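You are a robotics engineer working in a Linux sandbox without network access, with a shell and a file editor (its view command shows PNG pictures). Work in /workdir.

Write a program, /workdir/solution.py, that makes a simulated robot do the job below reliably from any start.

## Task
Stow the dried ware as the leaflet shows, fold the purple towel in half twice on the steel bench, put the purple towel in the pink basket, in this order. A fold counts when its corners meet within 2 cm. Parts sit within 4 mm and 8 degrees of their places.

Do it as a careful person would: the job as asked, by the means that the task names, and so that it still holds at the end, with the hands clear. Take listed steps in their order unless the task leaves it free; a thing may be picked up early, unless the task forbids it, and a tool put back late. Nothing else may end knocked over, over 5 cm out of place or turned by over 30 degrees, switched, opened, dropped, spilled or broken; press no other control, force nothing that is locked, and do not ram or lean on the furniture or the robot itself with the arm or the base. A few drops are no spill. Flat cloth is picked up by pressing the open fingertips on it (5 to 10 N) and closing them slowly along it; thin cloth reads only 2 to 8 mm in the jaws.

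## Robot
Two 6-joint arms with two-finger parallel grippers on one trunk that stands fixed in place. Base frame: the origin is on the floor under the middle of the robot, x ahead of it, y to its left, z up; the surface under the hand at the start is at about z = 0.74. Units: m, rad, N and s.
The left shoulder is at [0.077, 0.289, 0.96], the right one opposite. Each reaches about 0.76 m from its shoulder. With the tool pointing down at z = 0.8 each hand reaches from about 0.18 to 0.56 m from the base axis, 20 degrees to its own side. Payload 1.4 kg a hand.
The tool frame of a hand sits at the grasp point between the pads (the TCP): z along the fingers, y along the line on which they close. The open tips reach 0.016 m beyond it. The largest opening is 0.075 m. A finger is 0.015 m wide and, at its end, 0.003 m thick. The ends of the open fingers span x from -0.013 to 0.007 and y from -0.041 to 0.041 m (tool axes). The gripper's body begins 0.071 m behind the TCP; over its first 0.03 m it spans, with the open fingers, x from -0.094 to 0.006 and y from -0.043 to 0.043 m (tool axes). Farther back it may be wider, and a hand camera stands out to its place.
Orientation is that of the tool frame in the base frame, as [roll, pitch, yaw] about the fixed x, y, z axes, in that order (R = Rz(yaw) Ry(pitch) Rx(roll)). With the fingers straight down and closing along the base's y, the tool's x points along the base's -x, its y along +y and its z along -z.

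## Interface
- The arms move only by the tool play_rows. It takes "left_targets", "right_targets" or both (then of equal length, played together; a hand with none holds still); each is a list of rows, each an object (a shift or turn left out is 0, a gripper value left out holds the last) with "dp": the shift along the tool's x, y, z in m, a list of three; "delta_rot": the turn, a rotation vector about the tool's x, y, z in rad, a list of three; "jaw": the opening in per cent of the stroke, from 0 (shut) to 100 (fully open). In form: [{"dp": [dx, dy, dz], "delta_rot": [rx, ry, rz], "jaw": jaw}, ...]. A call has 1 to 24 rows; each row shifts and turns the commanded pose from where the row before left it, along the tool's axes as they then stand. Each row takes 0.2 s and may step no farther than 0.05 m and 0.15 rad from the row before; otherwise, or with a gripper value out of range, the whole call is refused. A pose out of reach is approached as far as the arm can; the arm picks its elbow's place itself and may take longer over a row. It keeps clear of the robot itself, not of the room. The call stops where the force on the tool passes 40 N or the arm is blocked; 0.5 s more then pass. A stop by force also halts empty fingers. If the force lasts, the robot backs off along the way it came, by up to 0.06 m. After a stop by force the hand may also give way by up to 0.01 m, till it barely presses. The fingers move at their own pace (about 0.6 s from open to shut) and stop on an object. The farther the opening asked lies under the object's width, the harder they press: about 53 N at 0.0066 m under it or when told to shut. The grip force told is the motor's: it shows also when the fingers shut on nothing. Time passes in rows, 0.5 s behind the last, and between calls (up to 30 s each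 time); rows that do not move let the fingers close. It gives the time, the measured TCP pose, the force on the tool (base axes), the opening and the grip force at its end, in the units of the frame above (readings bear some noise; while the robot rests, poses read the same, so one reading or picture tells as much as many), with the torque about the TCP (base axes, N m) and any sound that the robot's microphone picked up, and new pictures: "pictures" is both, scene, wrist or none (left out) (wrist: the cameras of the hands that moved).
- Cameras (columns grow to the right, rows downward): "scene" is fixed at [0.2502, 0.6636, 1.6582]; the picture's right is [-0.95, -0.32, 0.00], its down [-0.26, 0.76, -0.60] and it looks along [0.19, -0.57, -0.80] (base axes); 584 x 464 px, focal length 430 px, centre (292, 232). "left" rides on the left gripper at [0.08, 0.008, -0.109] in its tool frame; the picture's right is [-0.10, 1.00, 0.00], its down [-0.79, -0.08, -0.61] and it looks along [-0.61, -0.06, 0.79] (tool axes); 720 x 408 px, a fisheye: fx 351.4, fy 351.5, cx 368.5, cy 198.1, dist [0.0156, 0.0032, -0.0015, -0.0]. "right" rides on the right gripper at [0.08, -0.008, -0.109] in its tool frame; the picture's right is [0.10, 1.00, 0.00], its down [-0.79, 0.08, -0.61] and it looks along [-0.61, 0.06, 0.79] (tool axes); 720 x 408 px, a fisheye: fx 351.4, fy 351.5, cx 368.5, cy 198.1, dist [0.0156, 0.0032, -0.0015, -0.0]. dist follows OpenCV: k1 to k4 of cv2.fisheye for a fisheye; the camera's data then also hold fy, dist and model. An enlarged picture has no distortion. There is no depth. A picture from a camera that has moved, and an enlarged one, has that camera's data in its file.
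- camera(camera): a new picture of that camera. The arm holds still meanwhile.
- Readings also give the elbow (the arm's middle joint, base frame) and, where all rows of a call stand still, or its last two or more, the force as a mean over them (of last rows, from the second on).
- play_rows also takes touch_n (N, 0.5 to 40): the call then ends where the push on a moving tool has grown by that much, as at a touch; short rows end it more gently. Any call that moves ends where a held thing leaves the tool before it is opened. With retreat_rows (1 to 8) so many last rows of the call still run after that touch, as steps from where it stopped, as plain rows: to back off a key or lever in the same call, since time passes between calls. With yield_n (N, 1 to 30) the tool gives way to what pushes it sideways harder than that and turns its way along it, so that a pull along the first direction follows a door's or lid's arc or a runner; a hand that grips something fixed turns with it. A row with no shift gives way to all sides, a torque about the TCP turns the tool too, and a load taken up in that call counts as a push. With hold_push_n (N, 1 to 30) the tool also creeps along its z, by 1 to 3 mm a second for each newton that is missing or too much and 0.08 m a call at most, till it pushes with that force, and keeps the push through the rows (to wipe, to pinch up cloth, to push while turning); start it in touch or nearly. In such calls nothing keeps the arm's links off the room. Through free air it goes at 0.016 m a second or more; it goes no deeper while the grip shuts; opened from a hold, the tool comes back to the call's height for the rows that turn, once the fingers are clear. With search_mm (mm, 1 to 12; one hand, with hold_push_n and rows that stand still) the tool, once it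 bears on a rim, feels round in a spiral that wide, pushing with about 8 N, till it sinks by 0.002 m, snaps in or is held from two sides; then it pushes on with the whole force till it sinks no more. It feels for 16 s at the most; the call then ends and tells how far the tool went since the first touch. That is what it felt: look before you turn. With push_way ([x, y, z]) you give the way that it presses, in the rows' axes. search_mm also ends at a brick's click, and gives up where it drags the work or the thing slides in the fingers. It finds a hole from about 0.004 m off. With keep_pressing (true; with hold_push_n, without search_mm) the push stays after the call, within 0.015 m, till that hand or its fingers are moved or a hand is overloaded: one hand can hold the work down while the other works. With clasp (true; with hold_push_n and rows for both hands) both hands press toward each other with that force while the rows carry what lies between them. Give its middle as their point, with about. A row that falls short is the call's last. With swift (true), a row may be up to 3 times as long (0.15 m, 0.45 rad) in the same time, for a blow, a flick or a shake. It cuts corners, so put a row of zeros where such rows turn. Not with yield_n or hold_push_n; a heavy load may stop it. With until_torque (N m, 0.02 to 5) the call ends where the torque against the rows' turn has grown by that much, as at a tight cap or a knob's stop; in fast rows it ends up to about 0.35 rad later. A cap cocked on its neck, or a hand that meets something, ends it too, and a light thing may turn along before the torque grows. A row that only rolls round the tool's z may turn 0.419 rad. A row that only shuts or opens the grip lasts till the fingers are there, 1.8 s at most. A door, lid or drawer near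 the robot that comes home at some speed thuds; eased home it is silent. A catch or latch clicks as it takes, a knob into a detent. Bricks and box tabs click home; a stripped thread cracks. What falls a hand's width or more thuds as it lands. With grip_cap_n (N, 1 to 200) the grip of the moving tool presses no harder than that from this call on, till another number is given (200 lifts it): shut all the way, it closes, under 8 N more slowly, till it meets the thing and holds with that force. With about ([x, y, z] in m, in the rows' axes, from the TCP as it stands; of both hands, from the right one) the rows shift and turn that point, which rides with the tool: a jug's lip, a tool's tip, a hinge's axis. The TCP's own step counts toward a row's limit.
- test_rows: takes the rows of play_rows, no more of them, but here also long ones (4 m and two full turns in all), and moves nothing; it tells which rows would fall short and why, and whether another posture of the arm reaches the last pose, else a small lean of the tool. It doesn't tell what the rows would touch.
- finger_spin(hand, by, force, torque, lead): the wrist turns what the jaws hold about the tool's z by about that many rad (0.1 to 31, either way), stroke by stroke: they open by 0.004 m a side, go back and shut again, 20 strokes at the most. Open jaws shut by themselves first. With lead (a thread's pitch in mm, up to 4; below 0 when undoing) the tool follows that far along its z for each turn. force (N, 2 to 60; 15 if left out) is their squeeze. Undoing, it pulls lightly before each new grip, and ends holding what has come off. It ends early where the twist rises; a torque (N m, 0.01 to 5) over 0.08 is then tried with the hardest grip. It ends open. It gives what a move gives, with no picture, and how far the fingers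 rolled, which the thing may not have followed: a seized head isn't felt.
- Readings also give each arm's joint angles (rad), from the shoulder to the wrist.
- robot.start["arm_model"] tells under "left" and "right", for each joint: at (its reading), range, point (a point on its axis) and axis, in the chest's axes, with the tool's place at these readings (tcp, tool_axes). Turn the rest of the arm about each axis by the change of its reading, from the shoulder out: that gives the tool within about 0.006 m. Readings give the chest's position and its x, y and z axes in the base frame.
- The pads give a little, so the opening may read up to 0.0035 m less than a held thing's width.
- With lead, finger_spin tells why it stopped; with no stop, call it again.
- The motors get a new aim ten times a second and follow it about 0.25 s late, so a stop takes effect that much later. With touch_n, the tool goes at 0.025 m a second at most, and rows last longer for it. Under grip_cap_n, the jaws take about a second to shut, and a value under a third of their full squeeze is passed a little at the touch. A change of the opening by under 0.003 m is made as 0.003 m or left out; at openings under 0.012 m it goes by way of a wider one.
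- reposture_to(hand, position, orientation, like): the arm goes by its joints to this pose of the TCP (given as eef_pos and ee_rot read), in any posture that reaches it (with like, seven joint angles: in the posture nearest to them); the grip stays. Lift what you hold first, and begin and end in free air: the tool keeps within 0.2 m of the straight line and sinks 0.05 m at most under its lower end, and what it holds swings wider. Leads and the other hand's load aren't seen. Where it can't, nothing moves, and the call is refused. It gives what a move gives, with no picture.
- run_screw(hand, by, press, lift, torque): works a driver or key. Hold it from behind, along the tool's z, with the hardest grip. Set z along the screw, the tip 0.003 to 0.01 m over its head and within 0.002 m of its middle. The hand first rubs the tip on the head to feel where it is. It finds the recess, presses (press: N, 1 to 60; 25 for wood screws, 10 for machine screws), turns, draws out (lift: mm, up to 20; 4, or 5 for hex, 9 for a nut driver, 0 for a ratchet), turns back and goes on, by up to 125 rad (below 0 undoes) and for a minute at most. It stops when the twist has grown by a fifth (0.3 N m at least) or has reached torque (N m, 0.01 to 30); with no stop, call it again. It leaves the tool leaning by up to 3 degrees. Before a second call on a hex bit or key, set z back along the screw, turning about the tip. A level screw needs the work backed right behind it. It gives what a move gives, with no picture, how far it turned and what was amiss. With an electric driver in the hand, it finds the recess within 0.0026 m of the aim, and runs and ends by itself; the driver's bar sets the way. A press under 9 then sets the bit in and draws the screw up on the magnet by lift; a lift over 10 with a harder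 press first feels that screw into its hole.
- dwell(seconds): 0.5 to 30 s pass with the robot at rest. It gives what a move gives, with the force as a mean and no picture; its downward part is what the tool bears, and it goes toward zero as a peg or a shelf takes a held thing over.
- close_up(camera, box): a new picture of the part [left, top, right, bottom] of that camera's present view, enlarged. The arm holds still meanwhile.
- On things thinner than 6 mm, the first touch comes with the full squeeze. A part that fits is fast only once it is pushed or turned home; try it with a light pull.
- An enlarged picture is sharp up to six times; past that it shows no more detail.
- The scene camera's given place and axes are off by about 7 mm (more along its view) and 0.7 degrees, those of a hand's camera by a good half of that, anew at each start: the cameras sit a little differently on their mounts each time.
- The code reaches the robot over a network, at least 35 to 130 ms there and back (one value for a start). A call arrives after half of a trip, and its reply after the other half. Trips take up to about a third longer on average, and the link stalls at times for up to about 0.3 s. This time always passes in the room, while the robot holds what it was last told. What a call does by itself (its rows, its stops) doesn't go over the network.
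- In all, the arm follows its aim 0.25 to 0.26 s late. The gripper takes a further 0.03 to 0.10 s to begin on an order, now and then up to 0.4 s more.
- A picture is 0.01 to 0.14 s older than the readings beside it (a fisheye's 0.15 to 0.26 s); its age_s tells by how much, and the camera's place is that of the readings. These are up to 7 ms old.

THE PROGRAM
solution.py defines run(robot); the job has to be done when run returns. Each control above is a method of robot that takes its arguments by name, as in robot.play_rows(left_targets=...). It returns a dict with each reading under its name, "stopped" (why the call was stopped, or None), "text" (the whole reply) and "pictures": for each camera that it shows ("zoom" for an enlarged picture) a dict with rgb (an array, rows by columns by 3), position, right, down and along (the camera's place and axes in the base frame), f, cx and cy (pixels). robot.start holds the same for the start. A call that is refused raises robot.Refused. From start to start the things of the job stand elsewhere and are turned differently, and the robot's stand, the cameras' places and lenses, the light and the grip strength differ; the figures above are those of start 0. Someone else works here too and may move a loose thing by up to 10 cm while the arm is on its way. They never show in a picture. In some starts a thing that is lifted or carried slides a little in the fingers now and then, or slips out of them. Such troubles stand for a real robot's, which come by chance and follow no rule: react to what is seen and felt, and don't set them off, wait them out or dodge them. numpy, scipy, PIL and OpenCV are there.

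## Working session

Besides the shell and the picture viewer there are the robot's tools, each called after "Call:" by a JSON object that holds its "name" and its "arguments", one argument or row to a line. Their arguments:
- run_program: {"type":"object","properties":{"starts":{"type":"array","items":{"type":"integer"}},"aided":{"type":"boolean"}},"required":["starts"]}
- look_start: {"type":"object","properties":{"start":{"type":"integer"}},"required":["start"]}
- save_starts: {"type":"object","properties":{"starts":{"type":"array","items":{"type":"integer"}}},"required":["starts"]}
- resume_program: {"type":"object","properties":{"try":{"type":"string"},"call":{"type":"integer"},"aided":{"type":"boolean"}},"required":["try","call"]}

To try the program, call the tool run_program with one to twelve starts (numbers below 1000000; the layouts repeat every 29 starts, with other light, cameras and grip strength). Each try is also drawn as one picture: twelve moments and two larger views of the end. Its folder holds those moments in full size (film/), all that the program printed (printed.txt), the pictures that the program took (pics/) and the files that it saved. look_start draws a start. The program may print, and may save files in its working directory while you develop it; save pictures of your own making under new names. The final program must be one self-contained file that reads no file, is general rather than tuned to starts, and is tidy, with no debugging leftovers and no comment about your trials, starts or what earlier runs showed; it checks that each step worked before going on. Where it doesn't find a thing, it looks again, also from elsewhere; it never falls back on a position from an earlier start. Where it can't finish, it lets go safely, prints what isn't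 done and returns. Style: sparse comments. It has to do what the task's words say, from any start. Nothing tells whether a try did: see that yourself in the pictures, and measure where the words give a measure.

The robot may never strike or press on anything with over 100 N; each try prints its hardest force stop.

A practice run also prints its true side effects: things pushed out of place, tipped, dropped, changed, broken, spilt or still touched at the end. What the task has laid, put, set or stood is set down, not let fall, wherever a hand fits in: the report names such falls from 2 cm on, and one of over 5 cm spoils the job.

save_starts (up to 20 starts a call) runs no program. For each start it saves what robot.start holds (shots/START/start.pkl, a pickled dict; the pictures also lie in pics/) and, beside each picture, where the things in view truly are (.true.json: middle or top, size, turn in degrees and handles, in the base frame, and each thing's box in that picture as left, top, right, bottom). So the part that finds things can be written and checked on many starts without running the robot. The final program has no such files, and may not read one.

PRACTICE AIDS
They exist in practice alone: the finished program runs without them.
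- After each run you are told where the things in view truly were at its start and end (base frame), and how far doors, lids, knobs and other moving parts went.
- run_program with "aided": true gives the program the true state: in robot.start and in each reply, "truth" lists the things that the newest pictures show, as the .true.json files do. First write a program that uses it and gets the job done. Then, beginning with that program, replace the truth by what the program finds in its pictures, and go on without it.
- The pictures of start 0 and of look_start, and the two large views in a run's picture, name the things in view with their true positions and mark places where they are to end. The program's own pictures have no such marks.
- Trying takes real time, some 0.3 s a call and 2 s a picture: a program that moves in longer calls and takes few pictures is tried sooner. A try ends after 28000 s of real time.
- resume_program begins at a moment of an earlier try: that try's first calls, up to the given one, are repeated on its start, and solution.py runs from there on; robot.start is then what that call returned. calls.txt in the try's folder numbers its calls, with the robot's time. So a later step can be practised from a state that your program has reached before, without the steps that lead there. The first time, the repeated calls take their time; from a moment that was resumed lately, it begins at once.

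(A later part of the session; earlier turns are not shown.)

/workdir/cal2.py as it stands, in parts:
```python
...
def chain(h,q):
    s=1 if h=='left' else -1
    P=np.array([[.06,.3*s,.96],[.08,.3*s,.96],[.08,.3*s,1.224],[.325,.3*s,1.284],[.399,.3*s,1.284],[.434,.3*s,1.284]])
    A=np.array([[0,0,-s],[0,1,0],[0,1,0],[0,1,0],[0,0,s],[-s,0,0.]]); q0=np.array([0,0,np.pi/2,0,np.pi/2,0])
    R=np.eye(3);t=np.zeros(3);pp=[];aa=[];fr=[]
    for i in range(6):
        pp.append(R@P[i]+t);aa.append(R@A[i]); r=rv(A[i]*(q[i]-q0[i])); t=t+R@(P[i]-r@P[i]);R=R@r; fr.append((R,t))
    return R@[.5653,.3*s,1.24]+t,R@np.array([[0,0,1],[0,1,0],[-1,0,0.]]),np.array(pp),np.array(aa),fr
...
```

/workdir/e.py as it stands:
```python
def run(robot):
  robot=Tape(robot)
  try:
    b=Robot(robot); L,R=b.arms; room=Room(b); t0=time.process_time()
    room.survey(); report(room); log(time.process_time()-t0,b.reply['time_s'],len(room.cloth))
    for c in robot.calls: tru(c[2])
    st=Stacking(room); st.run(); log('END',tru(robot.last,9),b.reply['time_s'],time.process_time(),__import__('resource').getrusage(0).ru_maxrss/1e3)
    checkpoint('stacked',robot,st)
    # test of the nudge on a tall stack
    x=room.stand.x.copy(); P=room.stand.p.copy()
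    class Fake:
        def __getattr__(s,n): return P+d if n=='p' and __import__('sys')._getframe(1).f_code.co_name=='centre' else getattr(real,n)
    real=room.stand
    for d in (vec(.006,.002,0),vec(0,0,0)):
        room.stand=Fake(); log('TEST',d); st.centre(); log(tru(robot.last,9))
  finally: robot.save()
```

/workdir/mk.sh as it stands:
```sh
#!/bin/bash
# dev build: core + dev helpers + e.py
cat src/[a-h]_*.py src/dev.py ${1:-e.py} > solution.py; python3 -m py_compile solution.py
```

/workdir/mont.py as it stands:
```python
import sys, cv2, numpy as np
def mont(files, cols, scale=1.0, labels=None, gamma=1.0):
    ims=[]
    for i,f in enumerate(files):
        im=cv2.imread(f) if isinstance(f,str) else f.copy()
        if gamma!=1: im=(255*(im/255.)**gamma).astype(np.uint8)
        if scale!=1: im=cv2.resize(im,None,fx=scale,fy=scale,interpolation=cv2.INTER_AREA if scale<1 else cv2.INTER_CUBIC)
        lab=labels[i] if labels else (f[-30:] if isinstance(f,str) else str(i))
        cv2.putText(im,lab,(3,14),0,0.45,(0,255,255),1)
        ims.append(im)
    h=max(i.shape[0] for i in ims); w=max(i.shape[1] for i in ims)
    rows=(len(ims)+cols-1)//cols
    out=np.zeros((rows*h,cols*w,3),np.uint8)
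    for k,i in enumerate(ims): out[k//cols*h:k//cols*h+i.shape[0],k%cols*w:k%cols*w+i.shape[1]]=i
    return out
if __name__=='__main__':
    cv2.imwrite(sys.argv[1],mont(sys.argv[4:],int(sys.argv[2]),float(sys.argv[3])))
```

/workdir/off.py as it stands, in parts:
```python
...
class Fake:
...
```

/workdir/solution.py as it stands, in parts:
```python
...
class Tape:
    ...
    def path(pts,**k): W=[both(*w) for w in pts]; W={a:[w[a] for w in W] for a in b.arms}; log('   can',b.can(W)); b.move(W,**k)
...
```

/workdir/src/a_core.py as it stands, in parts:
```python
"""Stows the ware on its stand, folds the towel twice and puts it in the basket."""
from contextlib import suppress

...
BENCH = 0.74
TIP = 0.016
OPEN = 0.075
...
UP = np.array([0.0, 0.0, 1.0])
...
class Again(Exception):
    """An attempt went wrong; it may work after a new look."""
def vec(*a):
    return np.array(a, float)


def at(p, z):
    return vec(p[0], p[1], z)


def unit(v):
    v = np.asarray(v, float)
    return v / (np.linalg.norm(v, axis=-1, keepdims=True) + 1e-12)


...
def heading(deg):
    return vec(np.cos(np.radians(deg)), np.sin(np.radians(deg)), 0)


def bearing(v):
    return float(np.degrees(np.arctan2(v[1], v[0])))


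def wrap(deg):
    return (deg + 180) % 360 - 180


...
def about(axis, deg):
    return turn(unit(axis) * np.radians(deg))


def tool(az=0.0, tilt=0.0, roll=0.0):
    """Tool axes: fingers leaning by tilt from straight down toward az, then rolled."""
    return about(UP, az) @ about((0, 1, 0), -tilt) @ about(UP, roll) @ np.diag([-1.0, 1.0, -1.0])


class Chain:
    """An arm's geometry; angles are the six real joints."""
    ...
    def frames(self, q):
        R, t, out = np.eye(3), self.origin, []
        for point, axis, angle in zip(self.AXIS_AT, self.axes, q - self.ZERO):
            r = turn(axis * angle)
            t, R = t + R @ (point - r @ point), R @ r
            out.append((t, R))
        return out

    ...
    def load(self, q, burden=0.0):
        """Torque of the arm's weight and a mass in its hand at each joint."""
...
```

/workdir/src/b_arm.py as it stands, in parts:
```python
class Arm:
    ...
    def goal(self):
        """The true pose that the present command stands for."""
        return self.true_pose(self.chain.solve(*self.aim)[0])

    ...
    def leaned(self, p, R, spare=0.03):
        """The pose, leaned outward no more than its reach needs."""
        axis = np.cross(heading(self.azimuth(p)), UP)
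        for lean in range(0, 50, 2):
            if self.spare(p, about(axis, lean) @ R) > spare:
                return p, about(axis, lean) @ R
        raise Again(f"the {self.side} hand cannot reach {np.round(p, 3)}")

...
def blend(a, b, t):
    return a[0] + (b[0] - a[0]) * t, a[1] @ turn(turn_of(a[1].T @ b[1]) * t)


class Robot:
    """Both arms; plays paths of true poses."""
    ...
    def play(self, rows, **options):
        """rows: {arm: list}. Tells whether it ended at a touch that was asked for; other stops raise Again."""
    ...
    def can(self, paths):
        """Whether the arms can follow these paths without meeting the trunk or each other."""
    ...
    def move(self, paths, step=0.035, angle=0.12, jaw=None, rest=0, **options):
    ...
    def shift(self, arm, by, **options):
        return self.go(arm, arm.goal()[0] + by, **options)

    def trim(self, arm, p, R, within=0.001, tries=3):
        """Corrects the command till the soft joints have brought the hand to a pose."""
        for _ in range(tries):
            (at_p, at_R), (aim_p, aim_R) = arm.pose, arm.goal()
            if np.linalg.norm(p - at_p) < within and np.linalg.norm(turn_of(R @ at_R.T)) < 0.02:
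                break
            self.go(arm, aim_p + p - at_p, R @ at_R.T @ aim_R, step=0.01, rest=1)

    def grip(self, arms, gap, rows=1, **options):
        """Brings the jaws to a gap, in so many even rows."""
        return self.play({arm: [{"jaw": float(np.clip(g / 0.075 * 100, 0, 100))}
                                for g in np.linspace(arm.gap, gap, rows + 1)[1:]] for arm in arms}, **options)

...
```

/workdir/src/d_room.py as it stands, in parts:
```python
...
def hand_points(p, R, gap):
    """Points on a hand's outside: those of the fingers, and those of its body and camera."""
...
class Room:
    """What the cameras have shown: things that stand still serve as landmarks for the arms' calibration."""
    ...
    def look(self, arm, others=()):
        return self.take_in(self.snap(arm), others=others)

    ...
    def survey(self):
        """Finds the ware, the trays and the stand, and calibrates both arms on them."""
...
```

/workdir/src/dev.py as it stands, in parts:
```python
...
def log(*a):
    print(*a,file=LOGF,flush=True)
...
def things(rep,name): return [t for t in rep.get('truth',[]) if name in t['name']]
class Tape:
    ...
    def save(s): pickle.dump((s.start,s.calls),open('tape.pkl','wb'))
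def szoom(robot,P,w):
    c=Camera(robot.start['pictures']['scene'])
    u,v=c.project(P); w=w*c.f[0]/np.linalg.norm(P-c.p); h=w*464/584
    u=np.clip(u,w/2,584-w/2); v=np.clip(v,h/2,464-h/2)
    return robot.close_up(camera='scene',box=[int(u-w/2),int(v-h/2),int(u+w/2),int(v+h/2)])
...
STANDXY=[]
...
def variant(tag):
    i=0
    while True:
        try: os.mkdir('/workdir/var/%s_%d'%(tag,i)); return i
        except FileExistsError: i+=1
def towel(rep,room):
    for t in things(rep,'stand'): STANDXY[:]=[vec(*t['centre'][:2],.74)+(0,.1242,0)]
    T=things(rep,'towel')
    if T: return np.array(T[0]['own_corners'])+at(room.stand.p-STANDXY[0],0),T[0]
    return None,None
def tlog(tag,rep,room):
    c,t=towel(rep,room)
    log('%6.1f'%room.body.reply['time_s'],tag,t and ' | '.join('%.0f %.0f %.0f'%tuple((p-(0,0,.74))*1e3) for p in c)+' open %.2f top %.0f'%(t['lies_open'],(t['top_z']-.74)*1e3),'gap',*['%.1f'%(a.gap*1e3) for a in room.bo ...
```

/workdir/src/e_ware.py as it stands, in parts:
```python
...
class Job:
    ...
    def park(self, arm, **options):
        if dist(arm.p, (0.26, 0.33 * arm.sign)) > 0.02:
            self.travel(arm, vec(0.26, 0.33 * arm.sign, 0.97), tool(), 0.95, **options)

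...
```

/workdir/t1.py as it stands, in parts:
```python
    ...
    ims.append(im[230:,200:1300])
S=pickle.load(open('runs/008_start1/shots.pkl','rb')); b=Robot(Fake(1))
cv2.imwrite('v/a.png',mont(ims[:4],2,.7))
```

Call:
{"name": "run_program", "arguments": {
  "starts": [0,1,4,6],
  "aided": true
}}

```text
start 0: the program ran to its end; ended at 58 s after 35 calls; force stops 0; side effects: ware towel is still touched; picture: runs/020_start0/film.png
truly, at the start (base frame, m): ware stand middle [0.595, -0.131, 0.881], turned -90.0 degrees; large nesting basin middle [0.422, -0.582, 0.773], turned -90.0 degrees; small nesting basin middle [0.265, -0.445, 0.77], turned -90.0 degrees; blue-rimmed rice bowl middle [0.35, 0.26, 0.771], turned -90.0 degrees; blue-rimmed rice bowl middle [0.239, 0.361, 0.771], turned -90.0 degrees; blue-rimmed rice bowl middle [0.239, 0.159, 0.771], turned -90.0 degrees; blue-rimmed rice bowl middle [0.461, 0.361, 0.771], turned -90.0 degrees; blue-rimmed rice bowl middle [0.461, 0.159, 0.771], turned -90.0 degrees; blue-rimmed rice bowl middle [0.24, -0.618, 0.771], turned -90.0 degrees; short ladle middle [0.579, -0.52, 0.753], turned -90.0 degrees; short ladle middle [0.635, -0.56, 0.753], turned 90.0 degrees; short ladle middle [0.691, -0.52, 0.753], turned -90.0 degrees; purple towel middle [0.312, -0.138, 0.755], its own corners [[0.365, -0.178, 0.741], [0.337, -0.082, 0.741], [0.228, -0.046, 0.742], [0.27, -0.294, 0.745]], 45% lying open; steel bench top [0.57, -0.33, 0.74], turned -90.0 degrees; ware basket top [0.621, 0.234, 0.744], turned -90.0 degrees; blue draining tray middle [0.35, -0.52, 0.745], turned -90.0 degrees
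truly, at the end (base frame, m): ware stand middle [0.595, -0.131, 0.881], turned -90.0 degrees; large nesting basin middle [0.422, -0.582, 0.773], turned -90.0 degrees; small nesting basin middle [0.265, -0.445, 0.77], turned -90.0 degrees; blue-rimmed rice bowl middle [0.35, 0.26, 0.771], turned -90.0 degrees; blue-rimmed rice bowl middle [0.239, 0.361, 0.771], turned -90.0 degrees; blue-rimmed rice bowl middle [0.239, 0.159, 0.771], turned -90.0 degrees; blue-rimmed rice bowl middle [0.461, 0.361, 0.771], turned -90.0 degrees; blue-rimmed rice bowl middle [0.461, 0.159, 0.771], turned -90.0 degrees; blue-rimmed rice bowl middle [0.24, -0.618, 0.771], turned -90.0 degrees; short ladle middle [0.579, -0.52, 0.753], turned -90.0 degrees; short ladle middle [0.635, -0.56, 0.753], turned 90.0 degrees; short ladle middle [0.691, -0.52, 0.753], turned -90.0 degrees; purple towel middle [0.334, -0.07, 0.747], its own corners [[0.48, -0.196, 0.748], [0.444, 0.078, 0.743], [0.24, 0.063, 0.745], [0.239, -0.154, 0.76]], 79% lying open; steel bench top [0.57, -0.33, 0.74], turned -90.0 degrees; ware basket top [0.621, 0.234, 0.744], turned -90.0 degrees; blue draining tray middle [0.35, 0.26, 0.745], turned -90.0 degrees

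start 1: the program ran to its end; ended at 65 s after 37 calls; force stops 0; side effects: ware towel is still touched; picture: runs/020_start1/film.png
truly, at the start (base frame, m): ware stand middle [0.645, -0.081, 0.881], turned -90.0 degrees; large nesting basin middle [0.472, -0.532, 0.773], turned -90.0 degrees; small nesting basin middle [0.315, -0.395, 0.77], turned -90.0 degrees; blue-rimmed rice bowl middle [0.4, 0.31, 0.771], turned -90.0 degrees; blue-rimmed rice bowl middle [0.289, 0.411, 0.771], turned -90.0 degrees; blue-rimmed rice bowl middle [0.289, 0.209, 0.771], turned -90.0 degrees; blue-rimmed rice bowl middle [0.511, 0.411, 0.771], turned -90.0 degrees; blue-rimmed rice bowl middle [0.511, 0.209, 0.771], turned -90.0 degrees; blue-rimmed rice bowl middle [0.29, -0.568, 0.771], turned -90.0 degrees; short ladle middle [0.629, -0.47, 0.753], turned -90.0 degrees; short ladle middle [0.685, -0.51, 0.753], turned 90.0 degrees; short ladle middle [0.741, -0.47, 0.753], turned -90.0 degrees; purple towel middle [0.362, -0.088, 0.755], its own corners [[0.415, -0.128, 0.741], [0.387, -0.032, 0.741], [0.278, 0.004, 0.742], [0.32, -0.244, 0.745]], 45% lying open; steel bench top [0.62, -0.28, 0.74], turned -90.0 degrees; ware basket top [0.685, 0.272, 0.744], turned -93.0 degrees; blue draining tray middle [0.4, -0.47, 0.745], turned -90.0 degrees
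truly, at the end (base frame, m): ware stand middle [0.645, -0.081, 0.881], turned -90.0 degrees; large nesting basin middle [0.472, -0.532, 0.773], turned -90.0 degrees; small nesting basin middle [0.315, -0.395, 0.77], turned -90.0 degrees; blue-rimmed rice bowl middle [0.4, 0.31, 0.771], turned -90.0 degrees; blue-rimmed rice bowl middle [0.289, 0.411, 0.771], turned -90.0 degrees; blue-rimmed rice bowl middle [0.289, 0.209, 0.771], turned -90.0 degrees; blue-rimmed rice bowl middle [0.511, 0.411, 0.771], turned -90.0 degrees; blue-rimmed rice bowl middle [0.511, 0.209, 0.771], turned -90.0 degrees; blue-rimmed rice bowl middle [0.29, -0.568, 0.771], turned -90.0 degrees; short ladle middle [0.629, -0.47, 0.753], turned -90.0 degrees; short ladle middle [0.685, -0.51, 0.753], turned 90.0 degrees; short ladle middle [0.741, -0.47, 0.753], turned -90.0 degrees; purple towel middle [0.384, -0.022, 0.746], its own corners [[0.518, -0.157, 0.768], [0.516, 0.111, 0.741], [0.263, 0.112, 0.741], [0.281, -0.093, 0.754]], 85% lying open; steel bench top [0.62, -0.28, 0.74], turned -90.0 degrees; ware basket top [0.685, 0.272, 0.744], turned -93.0 degrees; blue draining tray middle [0.4, 0.31, 0.745], turned -90.0 degrees

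start 4: the program ran to its end; ended at 36 s after 41 calls; force stops 0; side effects: none; picture: runs/020_start4/film.png
truly, at the start (base frame, m): ware stand middle [0.595, -0.181, 0.881], turned -90.0 degrees; large nesting basin middle [0.422, -0.632, 0.773], turned -90.0 degrees; small nesting basin middle [0.265, -0.495, 0.77], turned -90.0 degrees; blue-rimmed rice bowl middle [0.35, 0.21, 0.771], turned -90.0 degrees; blue-rimmed rice bowl middle [0.239, 0.311, 0.771], turned -90.0 degrees; blue-rimmed rice bowl middle [0.239, 0.109, 0.771], turned -90.0 degrees; blue-rimmed rice bowl middle [0.461, 0.311, 0.771], turned -90.0 degrees; blue-rimmed rice bowl middle [0.461, 0.109, 0.771], turned -90.0 degrees; blue-rimmed rice bowl middle [0.24, -0.668, 0.771], turned -90.0 degrees; short ladle middle [0.579, -0.57, 0.753], turned -90.0 degrees; short ladle middle [0.635, -0.61, 0.753], turned 90.0 degrees; short ladle middle [0.691, -0.57, 0.753], turned -90.0 degrees; purple towel middle [0.312, -0.188, 0.755], its own corners [[0.365, -0.228, 0.741], [0.337, -0.132, 0.741], [0.228, -0.096, 0.742], [0.27, -0.344, 0.745]], 45% lying open; steel bench top [0.57, -0.38, 0.74], turned -90.0 degrees; ware basket top [0.642, 0.174, 0.744], turned -92.0 degrees; blue draining tray middle [0.35, -0.57, 0.745], turned -90.0 degrees
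truly, at the end (base frame, m): ware stand middle [0.595, -0.181, 0.881], turned -90.0 degrees; large nesting basin middle [0.422, -0.632, 0.773], turned -90.0 degrees; small nesting basin middle [0.265, -0.495, 0.77], turned -90.0 degrees; blue-rimmed rice bowl middle [0.35, 0.21, 0.771], turned -90.0 degrees; blue-rimmed rice bowl middle [0.239, 0.311, 0.771], turned -90.0 degrees; blue-rimmed rice bowl middle [0.239, 0.109, 0.771], turned -90.0 degrees; blue-rimmed rice bowl middle [0.461, 0.311, 0.771], turned -90.0 degrees; blue-rimmed rice bowl middle [0.461, 0.109, 0.771], turned -90.0 degrees; blue-rimmed rice bowl middle [0.24, -0.668, 0.771], turned -90.0 degrees; short ladle middle [0.579, -0.57, 0.753], turned -90.0 degrees; short ladle middle [0.635, -0.61, 0.753], turned 90.0 degrees; short ladle middle [0.691, -0.57, 0.753], turned -90.0 degrees; purple towel middle [0.312, -0.188, 0.755], its own corners [[0.365, -0.228, 0.741], [0.337, -0.132, 0.741], [0.228, -0.096, 0.742], [0.27, -0.344, 0.745]], 45% lying open; steel bench top [0.57, -0.38, 0.74], turned -90.0 degrees; ware basket top [0.642, 0.174, 0.744], turned -92.0 degrees; blue draining tray middle [0.35, -0.57, 0.745], turned -90.0 degrees

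start 6: the program ran to its end; ended at 233 s after 148 calls; force stops 0; side effects: none; picture: runs/020_start6/film.png
truly, at the start (base frame, m): ware stand middle [0.645, -0.031, 0.881], turned -90.0 degrees; large nesting basin middle [0.472, -0.482, 0.773], turned -90.0 degrees; small nesting basin middle [0.315, -0.345, 0.77], turned -90.0 degrees; blue-rimmed rice bowl middle [0.4, 0.36, 0.771], turned -90.0 degrees; blue-rimmed rice bowl middle [0.289, 0.461, 0.771], turned -90.0 degrees; blue-rimmed rice bowl middle [0.289, 0.259, 0.771], turned -90.0 degrees; blue-rimmed rice bowl middle [0.511, 0.461, 0.771], turned -90.0 degrees; blue-rimmed rice bowl middle [0.511, 0.259, 0.771], turned -90.0 degrees; blue-rimmed rice bowl middle [0.29, -0.518, 0.771], turned -90.0 degrees; short ladle middle [0.648, -0.424, 0.753], turned -87.0 degrees; short ladle middle [0.706, -0.461, 0.753], turned 93.0 degrees; short ladle middle [0.76, -0.417, 0.753], turned -87.0 degrees; purple towel middle [0.362, -0.038, 0.755], its own corners [[0.415, -0.078, 0.741], [0.387, 0.018, 0.741], [0.278, 0.054, 0.742], [0.32, -0.194, 0.745]], 45% lying open; steel bench top [0.62, -0.23, 0.74], turned -90.0 degrees; ware basket top [0.689, 0.322, 0.744], turned -91.0 degrees; blue draining tray middle [0.4, 0.36, 0.745], turned -90.0 degrees
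truly, at the end (base frame, m): ware stand middle [0.645, -0.031, 0.881], turned -90.0 degrees; large nesting basin middle [0.472, -0.482, 0.773], turned -90.0 degrees; small nesting basin middle [0.315, -0.345, 0.77], turned -90.0 degrees; blue-rimmed rice bowl middle [0.4, 0.36, 0.771], turned -90.0 degrees; blue-rimmed rice bowl middle [0.289, 0.461, 0.771], turned -90.0 degrees; blue-rimmed rice bowl middle [0.289, 0.259, 0.771], turned -90.0 degrees; blue-rimmed rice bowl middle [0.511, 0.461, 0.771], turned -90.0 degrees; blue-rimmed rice bowl middle [0.511, 0.259, 0.771], turned -90.0 degrees; blue-rimmed rice bowl middle [0.29, -0.518, 0.771], turned -90.0 degrees; short ladle middle [0.648, -0.424, 0.753], turned -87.0 degrees; short ladle middle [0.706, -0.461, 0.753], turned 93.0 degrees; short ladle middle [0.76, -0.417, 0.753], turned -87.0 degrees; purple towel middle [0.375, -0.002, 0.745], its own corners [[0.345, -0.134, 0.741], [0.374, 0.13, 0.741], [0.301, 0.151, 0.743], [0.251, -0.122, 0.744]], 64% lying open; steel bench top [0.62, -0.23, 0.74], turned -90.0 degrees; ware basket top [0.689, 0.322, 0.744], turned -91.0 degrees; blue draining tray middle [0.4, 0.36, 0.745], turned -90.0 degrees
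```

```bash
cd /workdir; for s in 0 1 4 6; do echo "== $s"; cut -c1-200 runs/020_start$s/log.txt | grep -v ' now \|can True'; done
```

```text
== 0
variant 3 /workdir/runs/020_start0
  29.6 start 358 -176 1 | 330 -80 1 | 221 -44 2 | 263 -292 5 open 0.45 top 54 gap 74.9 74.9
   chose 0 [(-95, 15), (-58, 15)]
  43.2 pinched 356 -181 1 | 333 -81 1 | 232 -47 24 | 270 -285 29 open 0.41 top 54 gap 2.0 2.7
   rel [3, 11, -6] [4, -11, -4]
  52.8 hang 507 -137 30 | 426 72 43 | 448 70 275 | 448 -146 275 open 0.11 top 285 gap 2.0 2.3
   can False
END out of reach
wall 119.40477633476257
== 1
variant 0 /workdir/runs/020_start1
  27.4 start 402 -125 1 | 374 -29 1 | 265 7 2 | 307 -241 5 open 0.45 top 54 gap 74.9 74.9
   chose 0 [(-95, 15), (-58, 15)]
  46.0 pinched 401 -128 1 | 376 -29 1 | 275 6 25 | 318 -233 31 open 0.40 top 54 gap 2.6 2.6
   rel [-1, 10, -4] [6, -10, -3]
  55.8 hang 567 -70 38 | 458 103 38 | 496 115 274 | 494 -94 275 open 0.10 top 284 gap 2.6 2.6
  61.1 laid 504 -123 48 | 502 114 2 | 259 119 2 | 267 -92 8 open 0.79 top 48 gap 2.6 2.6
END out of reach
wall 149.79798412322998
== 4
variant 2 /workdir/runs/020_start4
  27.9 start 361 -221 1 | 333 -125 1 | 224 -89 2 | 266 -337 5 open 0.45 top 54 gap 75.1 75.1
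   chose 19 [(-95, 35), (-43, 15)]
END out of reach
wall 61.531067848205566
== 6
variant 1 /workdir/runs/020_start6
  28.4 start 406 -78 1 | 378 18 1 | 269 54 2 | 311 -194 5 open 0.45 top 54 gap 74.9 74.9
   chose 0 [(-95, 15), (122, 15)]
  43.0 pinched 405 -81 1 | 379 18 1 | 279 53 27 | 322 -186 29 open 0.40 top 55 gap 2.3 2.6
   rel [1, 10, -4] [5, -10, -2]
  48.5 hang 485 -134 22 | 454 116 36 | 498 122 272 | 496 -130 271 open 0.19 top 284 gap 2.3 2.6
  53.7 laid 447 -143 1 | 449 129 1 | 260 129 1 | 258 -131 3 open 0.83 top 17 gap 2.3 2.6
  75.0 spread 447 -143 1 | 449 128 1 | 243 135 2 | 238 -138 1 open 0.87 top 14 gap 74.6 74.9
wall 172.9794647693634
   chose 0 [(-92, 15), (89, 15)]
TEST 0.006 0.03 [0.0, 0.0021] [-50, -9, -61] [-8, -3, -10]
   chose 0 [(-88, 15), (91, 15)]
   again [0.0036, 0.0047]
TEST 0.006 0.045 [0.0021, 0.0] [-7, 9, -13] [-69, -4, -60]
   chose 0 [(-90, 15), (91, 15)]
TEST -0.005 0.053 [0.0031, 0.0029] [-2, 11, -5] [-1, -10, 3]
   chose 0 [(-74, 15), (84, 15)]
TEST -0.004 0.022 [0.001, 0.001] [24, -8, -6] [0, 2, -2]
   chose 0 [(-62, 15), (78, 15)]
   again [0.0039, 0.0044]
TEST -0.005 0.03 [0.0023, 0.0029] [19, 46, -15] [3, -26, -15]
   chose 0 [(-95, 15), (88, 15)]
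FOLD -0.007 0.042 588.3192558288574
 210.8 pinched 366 -146 1 | 391 121 1 | 358 122 27 | 319 -143 27 open 0.52 top 42 gap 3.1 2.6
 215.9 over 330 -129 1 | 337 128 1 | 264 141 3 | 242 -135 4 open 0.52 top 25 gap 3.1 2.6
 218.7 opened 335 -129 1 | 348 129 1 | 275 145 3 | 244 -131 5 open 0.53 top 25 gap 24.4 25.2
 224.2 fold1 337 -134 1 | 366 130 1 | 293 151 3 | 243 -122 4 open 0.64 top 36 gap 74.9 74.9
   gaps [-73.  21.   2.] [-94.  12.   3.]
   chose 1 [(-8, 5)]
END out of reach
wall 641.8040142059326
```

```bash
cd /workdir && python3 - <<'E'
import pickle,re
for s in (0,1,4,6):
    st,calls=pickle.load(open(f'/workdir/runs/020_start{s}/tape.pkl','rb'))
    r=calls[-1][2]; t=r['text']
    print(s,re.findall(r'.*out of reach.*',t)); 
    for h in('left','right'): print('   ',r[h+'_eef_pos'],r[h+'_ee_rot'],r[h+'_joint angles'])
E
ls runs/020_start6/pics | grep zoom.png | tr '\n' ' '; ls runs/020_start1/pics | grep zoom.png | tr '\n' ' '
```

```text
0 ["right hand out of reach, approached as far as the arm can: row 19 (row 19: the arm would meet the robot's body; short by 0.009 m and 0.017 rad)"]
    [0.2343, 0.059, 0.7659] [2.951, 0.375, 1.555] [0.998, 0.291, 0.0, 2.512, -0.079, 1.529, -0.545]
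    [0.2361, -0.1597, 0.7809] [-2.85, 0.36, -1.398] [0.728, -0.049, 0.0, 2.852, -0.101, 1.435, -0.932]
1 ["right hand out of reach, approached as far as the arm can: row 1 (row 1: the arm can't take that pose from this posture; short by 0.0 m and 0.087 rad)"]
    [0.2627, 0.1084, 0.7603] [3.133, 0.403, 1.55] [0.691, 0.312, 0.0, 2.477, 0.087, 1.264, -0.857]
    [0.2734, -0.1049, 0.7678] [-3.037, 0.428, -1.49] [0.695, 0.271, 0.0, 2.51, 0.019, 1.292, -0.885]
4 ["left hand out of reach, approached as far as the arm can: row 14 (row 14: the arm would meet the robot's body; short by 0.006 m and 0.0 rad)"]
    [0.2319, -0.1106, 0.7836] [3.079, 0.686, 1.365] [1.091, 0.576, 0.0, 2.032, -0.066, 1.211, -0.552]
    [0.2659, -0.3222, 0.7659] [-3.082, 0.262, 2.403] [-0.068, 0.155, 0.0, 2.641, 0.176, 1.778, 0.66]
6 ["right hand out of reach, approached as far as the arm can: row 1 (row 1: the arm would meet the robot's body; short by 0.0 m and 0.0 rad)"]
    [0.2688, 0.3339, 0.9673] [-3.138, 0.047, -3.138] [-0.14, -0.106, 0.0, 1.969, 1.232, 1.562, -0.136]
    [0.2297, -0.1081, 0.7608] [3.117, 0.07, 2.98] [0.738, 0.372, 0.0, 2.368, 0.337, 1.611, 0.899]
023_zoom.png 024_zoom.png 034_zoom.png 039_zoom.png 043_zoom.png 052_zoom.png 053_zoom.png 065_zoom.png 072_zoom.png 086_zoom.png 092_zoom.png 104_zoom.png 110_zoom.png 121_zoom.png 126_zoom.png 139_zoom.png 145_zoom.png 155_zoom.png 160_zoom.png 162_zoom.png 168_zoom.png 023_zoom.png 024_zoom.png 033_zoom.png 039_zoom.png 043_zoom.png 
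```

```bash
cd /workdir && P=runs/020_start6/pics; python3 mont.py v/a.png 4 0.62 $P/039_zoom.png $P/043_zoom.png $P/052_zoom.png $P/065_zoom.png $P/072_zoom.png $P/086_zoom.png $P/104_zoom.png $P/110_zoom.png $P/121_zoom.png $P/155_zoom.png $P/160_zoom.png $P/168_zoom.png; grep -n ' now ' runs/020_start6/log.txt | cut -c1-120
```

```text
3:  28.4 now 406 -78 1 | 378 18 1 | 269 54 2 | 311 -194 5 open 0.45 top 54 gap 74.9 74.9
13:  75.0 now 447 -143 1 | 449 128 1 | 243 135 2 | 238 -138 1 open 0.87 top 14 gap 74.6 74.9
16: 100.8 now 437 -148 1 | 449 124 1 | 234 118 3 | 243 -153 8 open 0.87 top 18 gap 25.0 25.2
18:   STOP play_rows stopped in row 11 (left hand): the held thing left the tool; the commanded pose is now the measured
21: 126.6 now 436 -146 1 | 428 125 1 | 232 125 1 | 228 -148 6 open 0.86 top 15 gap 25.2 25.0
24: 151.3 now 408 -142 1 | 398 130 1 | 271 93 60 | 266 -127 53 open 0.67 top 60 gap 25.0 24.7
27: 169.2 now 398 -144 1 | 396 127 1 | 299 76 37 | 282 -119 32 open 0.62 top 38 gap 25.0 24.4
29:   STOP play_rows stopped in row 7 (right hand): the held thing left the tool; the commanded pose is now the measured
32: 198.9 now 384 -149 1 | 406 121 1 | 351 126 8 | 309 -146 5 open 0.60 top 18 gap 25.2 24.7
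```

View /workdir/v/a.png

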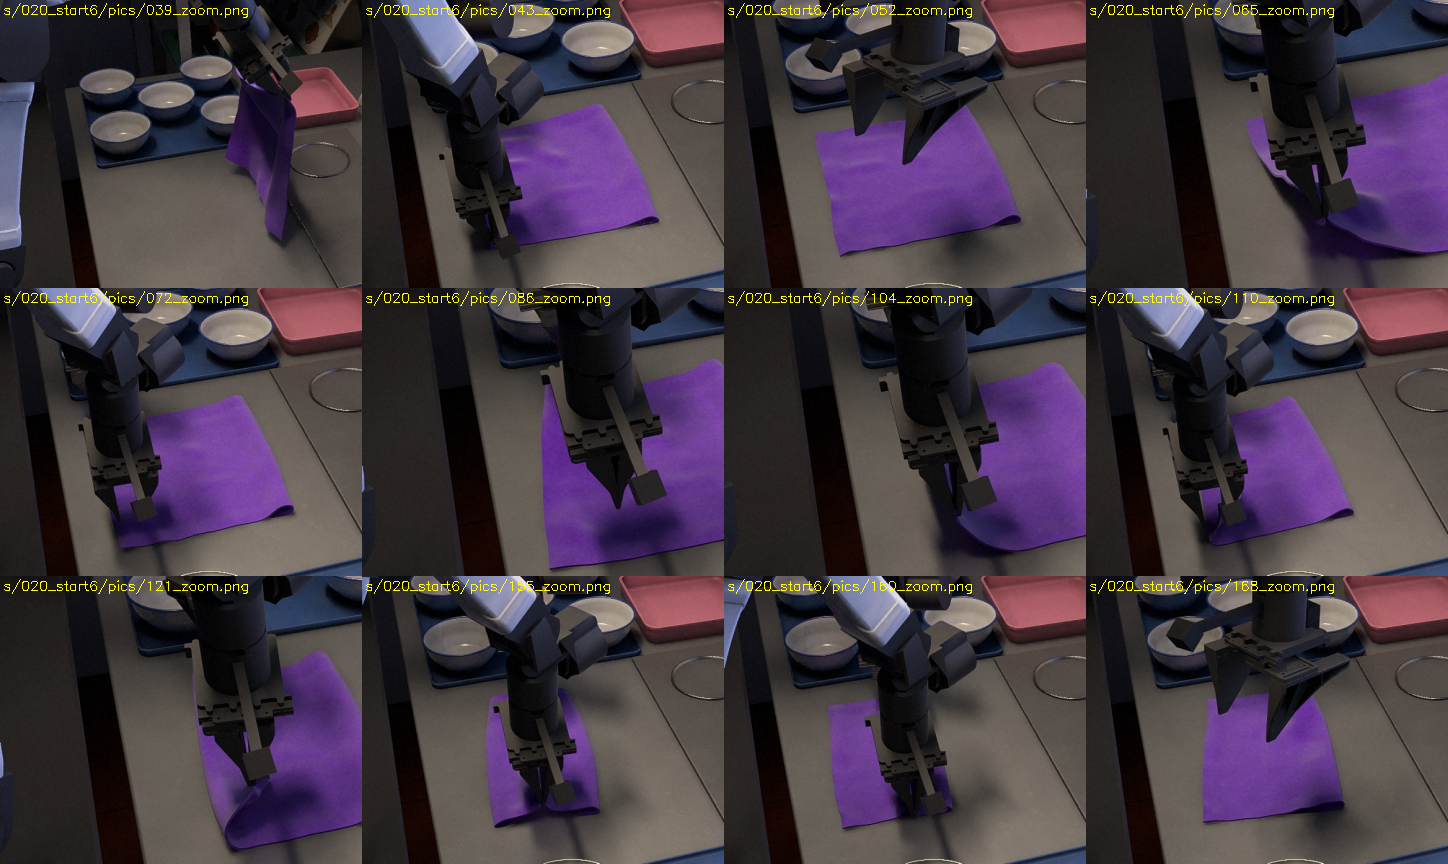

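```bash
cd /workdir && cat > t27.py <<'E'
from off import *
from scipy.optimize import differential_evolution
D=pickle.load(open('runs/019_start6/reach.pkl','rb'))
b=Robot(Fake(6)); print(b.left.chain.range.T)
X=[];Y=[];Q=[]
for P,r in D:
    t=r['text']
    for s,((p,R),q) in P.items():
        l=[x for x in t.split('\n') if x.startswith(s)]
        if l and not('body' in l[0] and 'no clear' in l[0]): continue
        a=getattr(b,s); fr=a.chain.frames(q); J=np.array([t_+r_@c for (t_,r_),c in zip(fr,Chain.AXIS_AT)])
        arm=np.r_[np.linspace(J[1],J[2],5)[2:],np.linspace(J[2],J[3],6)[1:],[J[4]]]
        f,h=hand_points(p,R,.03); pts=np.r_[arm,h,f]*(1,a.sign,1); X.append(pts); Y.append(bool(l)); Q.append(q)
X=np.array(X);Y=np.array(Y); Q=np.array(Q); print(X.shape,Y.sum()); n=9
def clear(v,X):
    x0,y0,z0,z1,x1,y1,ra,rb,zb,z2=v; rad=np.r_[[ra]*n,np.zeros(X.shape[1]-n)]
    def box(x,y,za,zb): return np.linalg.norm(np.stack([np.maximum(X[...,0]-x,0),np.maximum(np.abs(X[...,1])-y,0),np.maximum(np.maximum(za-X[...,2],X[...,2]-zb),0)],-1),axis=-1)
    d1=box(x0,y0,z0,z1)-rad-.03; d2=box(x1,y1,zb,z2)-rad-.03; d2[:,:3]=1
    return np.minimum(d1,d2)
def loss(v):
    c=clear(v,X).min(1); return np.log1p(np.exp(np.where(Y,c,-c)/.004)).clip(0,4).sum()
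r=differential_evolution(loss,[(0,.14),(0,.25),(.5,1),(.9,1.5),(0,.16),(.2,.45),(0,.05),(0,.01),(.6,1),(.85,1.2)],seed=1,maxiter=120,popsize=12,tol=1e-3)
print(r.x.round(3),r.fun); C=clear(r.x,X); c=C.min(1)
for i in np.where((c>0)==Y)[0]: print(Y[i],round(c[i],3),C[i].argmin(),X[i,C[i].argmin()].round(3),Q[i].round(2))
E
python3 t27.py | head -50
```

```text
[[-2.5831 -1.5359  0.0349 -1.5359  0.0349 -2.0595]
 [ 3.0194  2.0595  3.0543  1.5359  3.1067  2.0595]]
(836, 57, 3) 164
[0.003 0.006 0.723 0.915 0.124 0.268 0.025 0.001 0.614 0.85 ] 82.98330213634897
True 0.001 25 [ 0.155 -0.145  0.851] [ 1.19  1.09  1.02  1.    1.26 -1.53]
True 0.005 47 [ 0.158 -0.055  0.859] [ 1.32  0.62  1.66  0.86  1.59 -1.42]
False -0.018 33 [ 0.107 -0.048  0.862] [1.01 0.66 1.93 0.55 1.44 1.46]
False -0.004 31 [0.126 0.211 0.876] [ 0.73 -0.06  2.58  0.28  1.56 -0.02]
False -0.005 31 [ 0.135 -0.024  0.873] [1.11 0.55 1.76 0.49 1.75 0.52]
False -0.026 31 [0.071 0.058 0.854] [1.19 0.18 2.31 0.51 2.07 1.32]
True 0.045 43 [0.19  0.21  0.886] [ 0.38 -0.72  2.61  0.83  1.37 -0.42]
True 0.0 46 [0.152 0.15  0.861] [0.82 0.18 2.36 0.75 1.55 0.05]
False -0.005 31 [0.144 0.045 0.864] [0.67 0.43 2.39 0.33 1.42 1.49]
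False -0.001 34 [0.153 0.147 0.834] [ 0.97  0.41  2.39 -0.12  1.51 -0.11]
False -0.03 27 [ 0.121 -0.088  0.849] [1.18 0.78 1.66 0.68 1.59 1.02]
True 0.041 43 [0.186 0.217 0.884] [ 0.46 -0.5   2.5   0.92  1.55 -0.08]
False -0.012 33 [0.137 0.048 0.862] [0.93 0.21 2.28 0.33 1.91 0.82]
False -0.011 31 [0.143 0.01  0.848] [0.9  0.64 1.94 0.54 1.58 0.8 ]
True 0.001 32 [0.155 0.142 0.825] [ 0.67  0.35  2.5  -0.07  1.94  0.78]
False -0.009 33 [ 0.139 -0.003  0.864] [1.13 0.97 1.33 0.97 1.53 0.23]
True 0.001 53 [0.155 0.166 0.857] [ 0.87 -0.07  2.55  0.59  1.77  1.29]
False -0.001 25 [0.152 0.125 0.843] [ 0.65  0.17  2.7   0.18  1.39 -1.09]
True 0.005 32 [0.153 0.161 0.87 ] [0.63 0.39 2.37 0.19 1.61 0.26]
False -0.006 31 [0.066 0.204 0.874] [ 0.72 -0.33  2.76  0.47  1.84  0.85]
False -0.01 31 [0.133 0.119 0.868] [ 0.64 -0.08  2.58  0.65  1.98  1.57]
False -0.016 31 [0.116 0.168 0.864] [ 0.51 -0.3   2.76  0.37  1.89  0.77]
False -0.022 31 [0.099 0.029 0.858] [1.08 0.23 2.24 0.7  2.05 1.64]
True 0.002 32 [ 0.156 -0.048  0.854] [0.98 0.7  1.79 0.44 1.81 0.9 ]
True 0.002 32 [0.154 0.104 0.862] [0.66 0.4  2.34 0.26 1.78 1.01]
False -0.007 33 [ 0.143 -0.164  0.862] [1.09 1.14 0.97 1.03 1.44 1.4 ]
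False -0.019 31 [ 0.094 -0.013  0.861] [1.16 0.22 2.25 0.67 2.03 1.58]
False -0.004 31 [0.097 0.145 0.876] [ 0.59 -0.34  2.76  0.55  1.87  1.04]
False -0.017 31 [ 0.096 -0.109  0.863] [1.24 0.58 1.71 0.74 2.   1.35]
False -0.022 31 [ 0.104 -0.11   0.858] [1.12 0.91 1.43 0.81 1.48 1.35]
```

View /workdir/runs/020_start4/pics/000_scene.png

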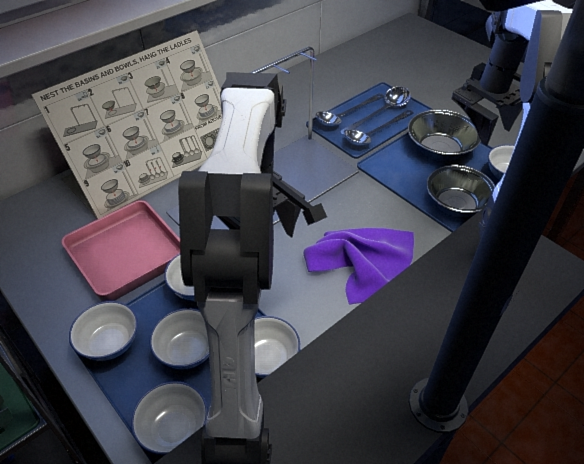

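```bash
cd /workdir && cat > src/g_towel.py <<'E'


SIDE = 0.275
# A pinch takes the cloth this far from its side edge; the outer finger stands off the cloth.
MARGIN, OFF_EDGE = 0.012, 0.005
AHEAD, ASIDE = vec(1, 0, 0), vec(0, 1, 0)


def tips(p, R):
    """The hand's pose that has the fingertips at p."""
    return p - TIP * R[:, 2], R


def trunk_gap(p, R):
    return hand_points(p, R, 0.03)[1][:, 0].min() - 0.185


class Pinch:
    """A way to take cloth: the fingertips' middle, the hand's heading and lean, and the gap that it closes from."""

    def __init__(self, arm, p, facing, lean, gap, cost):
        self.arm, self.p, self.facing, self.lean, self.gap = arm, p, facing, lean, gap
        self.R = tool(facing, lean)
        spare = arm.spare(*self.pose())
        self.cost = cost + max(0, 0.3 - spare) - 20 * min(0, trunk_gap(*self.pose())) + 9 * (spare < 0.08)

    def pose(self, height=0.0):
        return tips(self.p + height * UP, self.R)


class Cloth(Job):
    """Pinching, carrying and letting go of cloth."""

    def pinches(self, arm, corner, inward, along, gap, turns=(0,), lean=12):
        """Pinches at a corner whose edges run inward and along; they close inward, or turned toward along."""
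        out = []
        for angle in turns:
            way = unit(inward * np.cos(np.radians(angle)) + along * np.sin(np.radians(angle)))
            p = at(corner, BENCH + 0.002) + MARGIN * (inward + along) + (gap / 2 - OFF_EDGE - MARGIN) * way
            out += [Pinch(arm, p, bearing(way) + side, lean + more, gap, abs(angle) / 90 + abs(more) / 50)
                    for side in (90, -90) for more in (0, 10, 20, -10, -20, -30) if lean + more < 45]
        return sorted([pinch for pinch in out if pinch.cost < 3], key=lambda pinch: pinch.cost)

    def choose(self, *options):
        """The best pinches, one of each list, that the arms can take together."""
        for choice in sorted(product(*options), key=lambda c: sum(pinch.cost for pinch in c))[:40]:
            if self.body.can({c.arm: [c.pose(0.06), c.pose(), (c.pose()[0] - 0.012 * AHEAD - 0.006 * c.arm.sign * ASIDE, None)]
                              for c in choice}):
                log('   chose', [(round(wrap(c.facing)), c.lean, round(c.cost, 2)) for c in choice])
                return choice
        raise Again("there is no pinch for it")

    def pinch(self, choice, thick=0.0):
        """Presses the open fingertips on the cloth, closes them slowly and lifts a little."""
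        body, arms = self.body, [c.arm for c in choice]
        body.move({c.arm: [c.pose(0.06), c.pose(0.012 + thick)] for c in choice}, jaw=choice[0].gap, rest=1)
        for c in choice:
            body.trim(c.arm, *c.pose(0.012 + thick), 0.0015, 1)
        body.move({arm: [(arm.goal()[0] - (0.012 + thick) * UP, None)] for arm in arms}, step=0.005)
        body.play({arm: [{}] * 3 for arm in arms}, hold_push_n=6)
        for _ in range(4):
            with suppress(Again):
                body.grip(arms, 0, int(max(arm.gap for arm in arms) / 0.004) + 1, hold_push_n=6)
                break
        body.move({arm: [(arm.p + 0.01 * UP, None), (arm.p + 0.03 * UP, None)] for arm in arms}, step=0.01, jaw=0, rest=2)
        log('   pinched', [arm.gap for arm in arms])
        self.check_hold(arms)

    def check_hold(self, arms):
        if min(arm.gap for arm in arms) < 0.0008:
            raise Again("the cloth is not in the fingers")

    def held_at(self, arm, p, R):
        """The pose with the fingertips at p, leaned no more than reach and trunk need."""
        pose = next((pose for tilt in range(0, 41, 4) if trunk_gap(*(pose := tips(p, about(ASIDE, tilt) @ R))) > 0), tips(p, R))
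        for _ in range(2):
            pose = tips(p, arm.leaned(*pose, 0.07)[1])
        return pose

    def carry(self, paths, **options):
        """paths: {arm: [(fingertips' place, axes), ...]}."""
        paths = {arm: [self.held_at(arm, *pose) for pose in path] for arm, path in paths.items()}
        log('   can', self.body.can(paths))
        self.body.move(paths, **{"step": 0.02, **options})
        self.check_hold(paths)
        return {arm: path[-1] for arm, path in paths.items()}

    def let_go(self, arms, way, sweep=0.012, gap=0.03):
        """Opens, and leaves along the way that the held edge should fall."""
        self.body.grip(arms, gap, 3)
        self.body.move({arm: [(arm.goal()[0] + sweep * way + 0.003 * UP, None), (arm.goal()[0] + (sweep + 0.008) * way + 0.04 * UP, None)]
                        for arm in arms}, step=0.01)
E
sed -i 's/^from contextlib import suppress$/from contextlib import suppress\nfrom itertools import product/' src/a_core.py
cat > e3.py <<'E'
def run(robot):
  robot=Tape(robot); V=variant('e3c'); log('variant',V,os.getcwd()); shots=[]; T0=time.time()
  G1,G2,ALONG,SWEEP,G3,HOLD=[(.035,.04,.06,.02,.05,.04),(.03,.045,.04,.03,.06,.065),(.04,.05,.05,.012,.045,.012),(.035,.035,.069,.03,.07,.05)][V%4]
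  try:
    b=Robot(robot); L,R=b.arms; room=Room(b); room.survey(); job=Cloth(room); S=room.stand.p-(0,.1242,0)
    for c in robot.calls: towel(c[2],room)
    B=[t for c in robot.calls for t in things(c[2],'basket')][0]; B=vec(*B['top'])+at(room.stand.p-STANDXY[0],0)
    x0,y0=S[0]-.112-SIDE/2,float(np.clip(-.05,S[1]-.075,S[1]+.075)); mid=vec(x0,y0,BENCH)
    def zoom(tag,z=.78,w=.5,m=None): return tlog(tag,szoom(robot,at(mid if m is None else m,z),w),room)
    def over(tag,m=None):
        m=mid if m is None else m
        b.move({a:[(at(a.p,max(a.p[2],.84)),None),a.leaned(vec(m[0]-.05,m[1]+.2*a.sign,.95),tool(-40*a.sign,-8),.1)] for a in b.arms},jaw=OPEN,rest=3)
        for a in b.arms:
            v=room.look(a); shots.append(dict(tag=tag,data=v.data,p=v.p,R=v.R,zoom=1,hand=v.hand,gap=v.gap,truth=towel(robot.last,room)[0]))
        return zoom(tag)
    c=over('start',vec(x0,S[1],BENCH)); turns=(0,15,30,45,60,75,90)
    E={L:(heading(-5),heading(-95)),R:(heading(32),heading(120))}
    P=job.choose(job.pinches(L,c[2],*E[L],.035,turns),job.pinches(R,c[3],*E[R],.035,turns)); job.pinch(P)
    h=SIDE/2-MARGIN-.002; far=x0+SIDE/2; W={}
    for p in P:
        a=p.arm; f=p.facing+wrap(-90*a.sign-bearing(E[a][1])); lean=15 if abs(wrap(f))>45 else 0
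        if abs(wrap(f+90*a.sign))>135: log('   outward!')
        q=p.p; top=vec(far,y0+h*a.sign,BENCH+.295); Rf=tool(f,lean)
        W[a]=[(q+vec(.03,0,.07),p.R),(at((q+top)/2,.93),blend((q,p.R),(q,Rf),.5)[1]),(top-(.04,0,0),Rf),(top,Rf)],[(at(top,BENCH+.006)+vec(-.252*np.sin(t),0,.25*np.cos(t)),Rf) for t in np.radians([8,22,36,50,64,78,90])]
    job.carry({a:w[0] for a,w in W.items()},step=.025,rest=3); zoom('hang',.88,.6)
    job.carry({a:w[1] for a,w in W.items()},rest=1); zoom('laid')
    job.let_go(b.arms,-AHEAD,.004)
    c=over('spread'); log('wall',time.time()-T0)
    def fold(P,T,way,z,sweep):
        W={p.arm:[(at(p.p+(T[p.arm]-p.p)*t,BENCH+z*t+.085*np.sin(np.pi*t)**.8),p.R) for t in (.15,.3,.5,.7,.85,1)] for p in P}
        for a,pose in job.carry(W,rest=1).items(): b.trim(a,*pose,.002,1)
        zoom('over',w=.4,m=np.mean(list(T.values()),0)); job.let_go(list(W),way,sweep)
    U=lambda i,j:unit(at(c[j]-c[i],0))
    P=job.choose(job.pinches(L,c[2],U(2,1),U(2,3),G1),job.pinches(R,c[3],U(3,0),U(3,2),G1)); job.pinch(P)
    c=zoom('pinched'); way=unit(U(2,1)+U(3,0)); side=U(0,1); back=G1-OFF_EDGE-.004
    fold(P,{L:c[1]-back*way-MARGIN*side,R:c[0]-back*way+MARGIN*side},way,.008,SWEEP)
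    c=over('fold1'); log('   GAPS',((c[2]-c[1])*1e3).round(),((c[3]-c[0])*1e3).round())
    e0,e1=(c[0]+c[3])/2-(ALONG-MARGIN)*way,(c[1]+c[2])/2-(ALONG-MARGIN)*way; way2=unit(at(e1-e0,0))
    job.park(L)
    P=job.choose(job.pinches(R,e0,way2,-way,G2)); job.pinch(P,.008); zoom('pinched')
    fold(P,{R:e1-MARGIN*way-(G2-OFF_EDGE-.004)*way2},way2,.016,SWEEP)
    c=over('fold2'); log('   GAPS',((c-c[1])*1e3).round().tolist())
    job.park(R); e=c.mean(0)-(HOLD-MARGIN)*way
    P=job.choose(job.pinches(L,e,-way2,-way,G3,lean=28)); job.pinch(P,.016); zoom('pinched'); p=P[0]
    job.carry({L:[(p.p+vec(0,-.03,.08),p.R),(p.p+vec(0,-.07,.19),p.R)]},rest=2); zoom('lifted',.82)
    top=vec(B[0]+.069-HOLD,B[1]-.065,BENCH+.19)
    job.carry({L:[(vec(.44,top[1],top[2]),p.R),(top,p.R)]},rest=2); zoom('basket',.82,.4,B)
    job.carry({L:[(at(top,BENCH+.014)+vec(0,.11*np.sin(t),.115*np.cos(t)),p.R) for t in np.radians([8,25,42,58,74,90])]},rest=1); zoom('laid',.78,.35,B)
    job.let_go([L],ASIDE,.004); b.shift(L,vec(-.05,0,.08)); job.park(L); c=zoom('end',.76,.3,B); log('   GAPS',((c-c[1])*1e3).round().tolist(),'basket',B)
  except (Again,GiveUp) as e: log('END',e,b.reply['text'][b.reply['text'].find('hand out')-6:][:200])
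  finally: log('wall',time.time()-T0); robot.save(); pickle.dump(shots,open('shots.pkl','wb'))
E
./mk.sh e3.py
```

```text
(no output)
```

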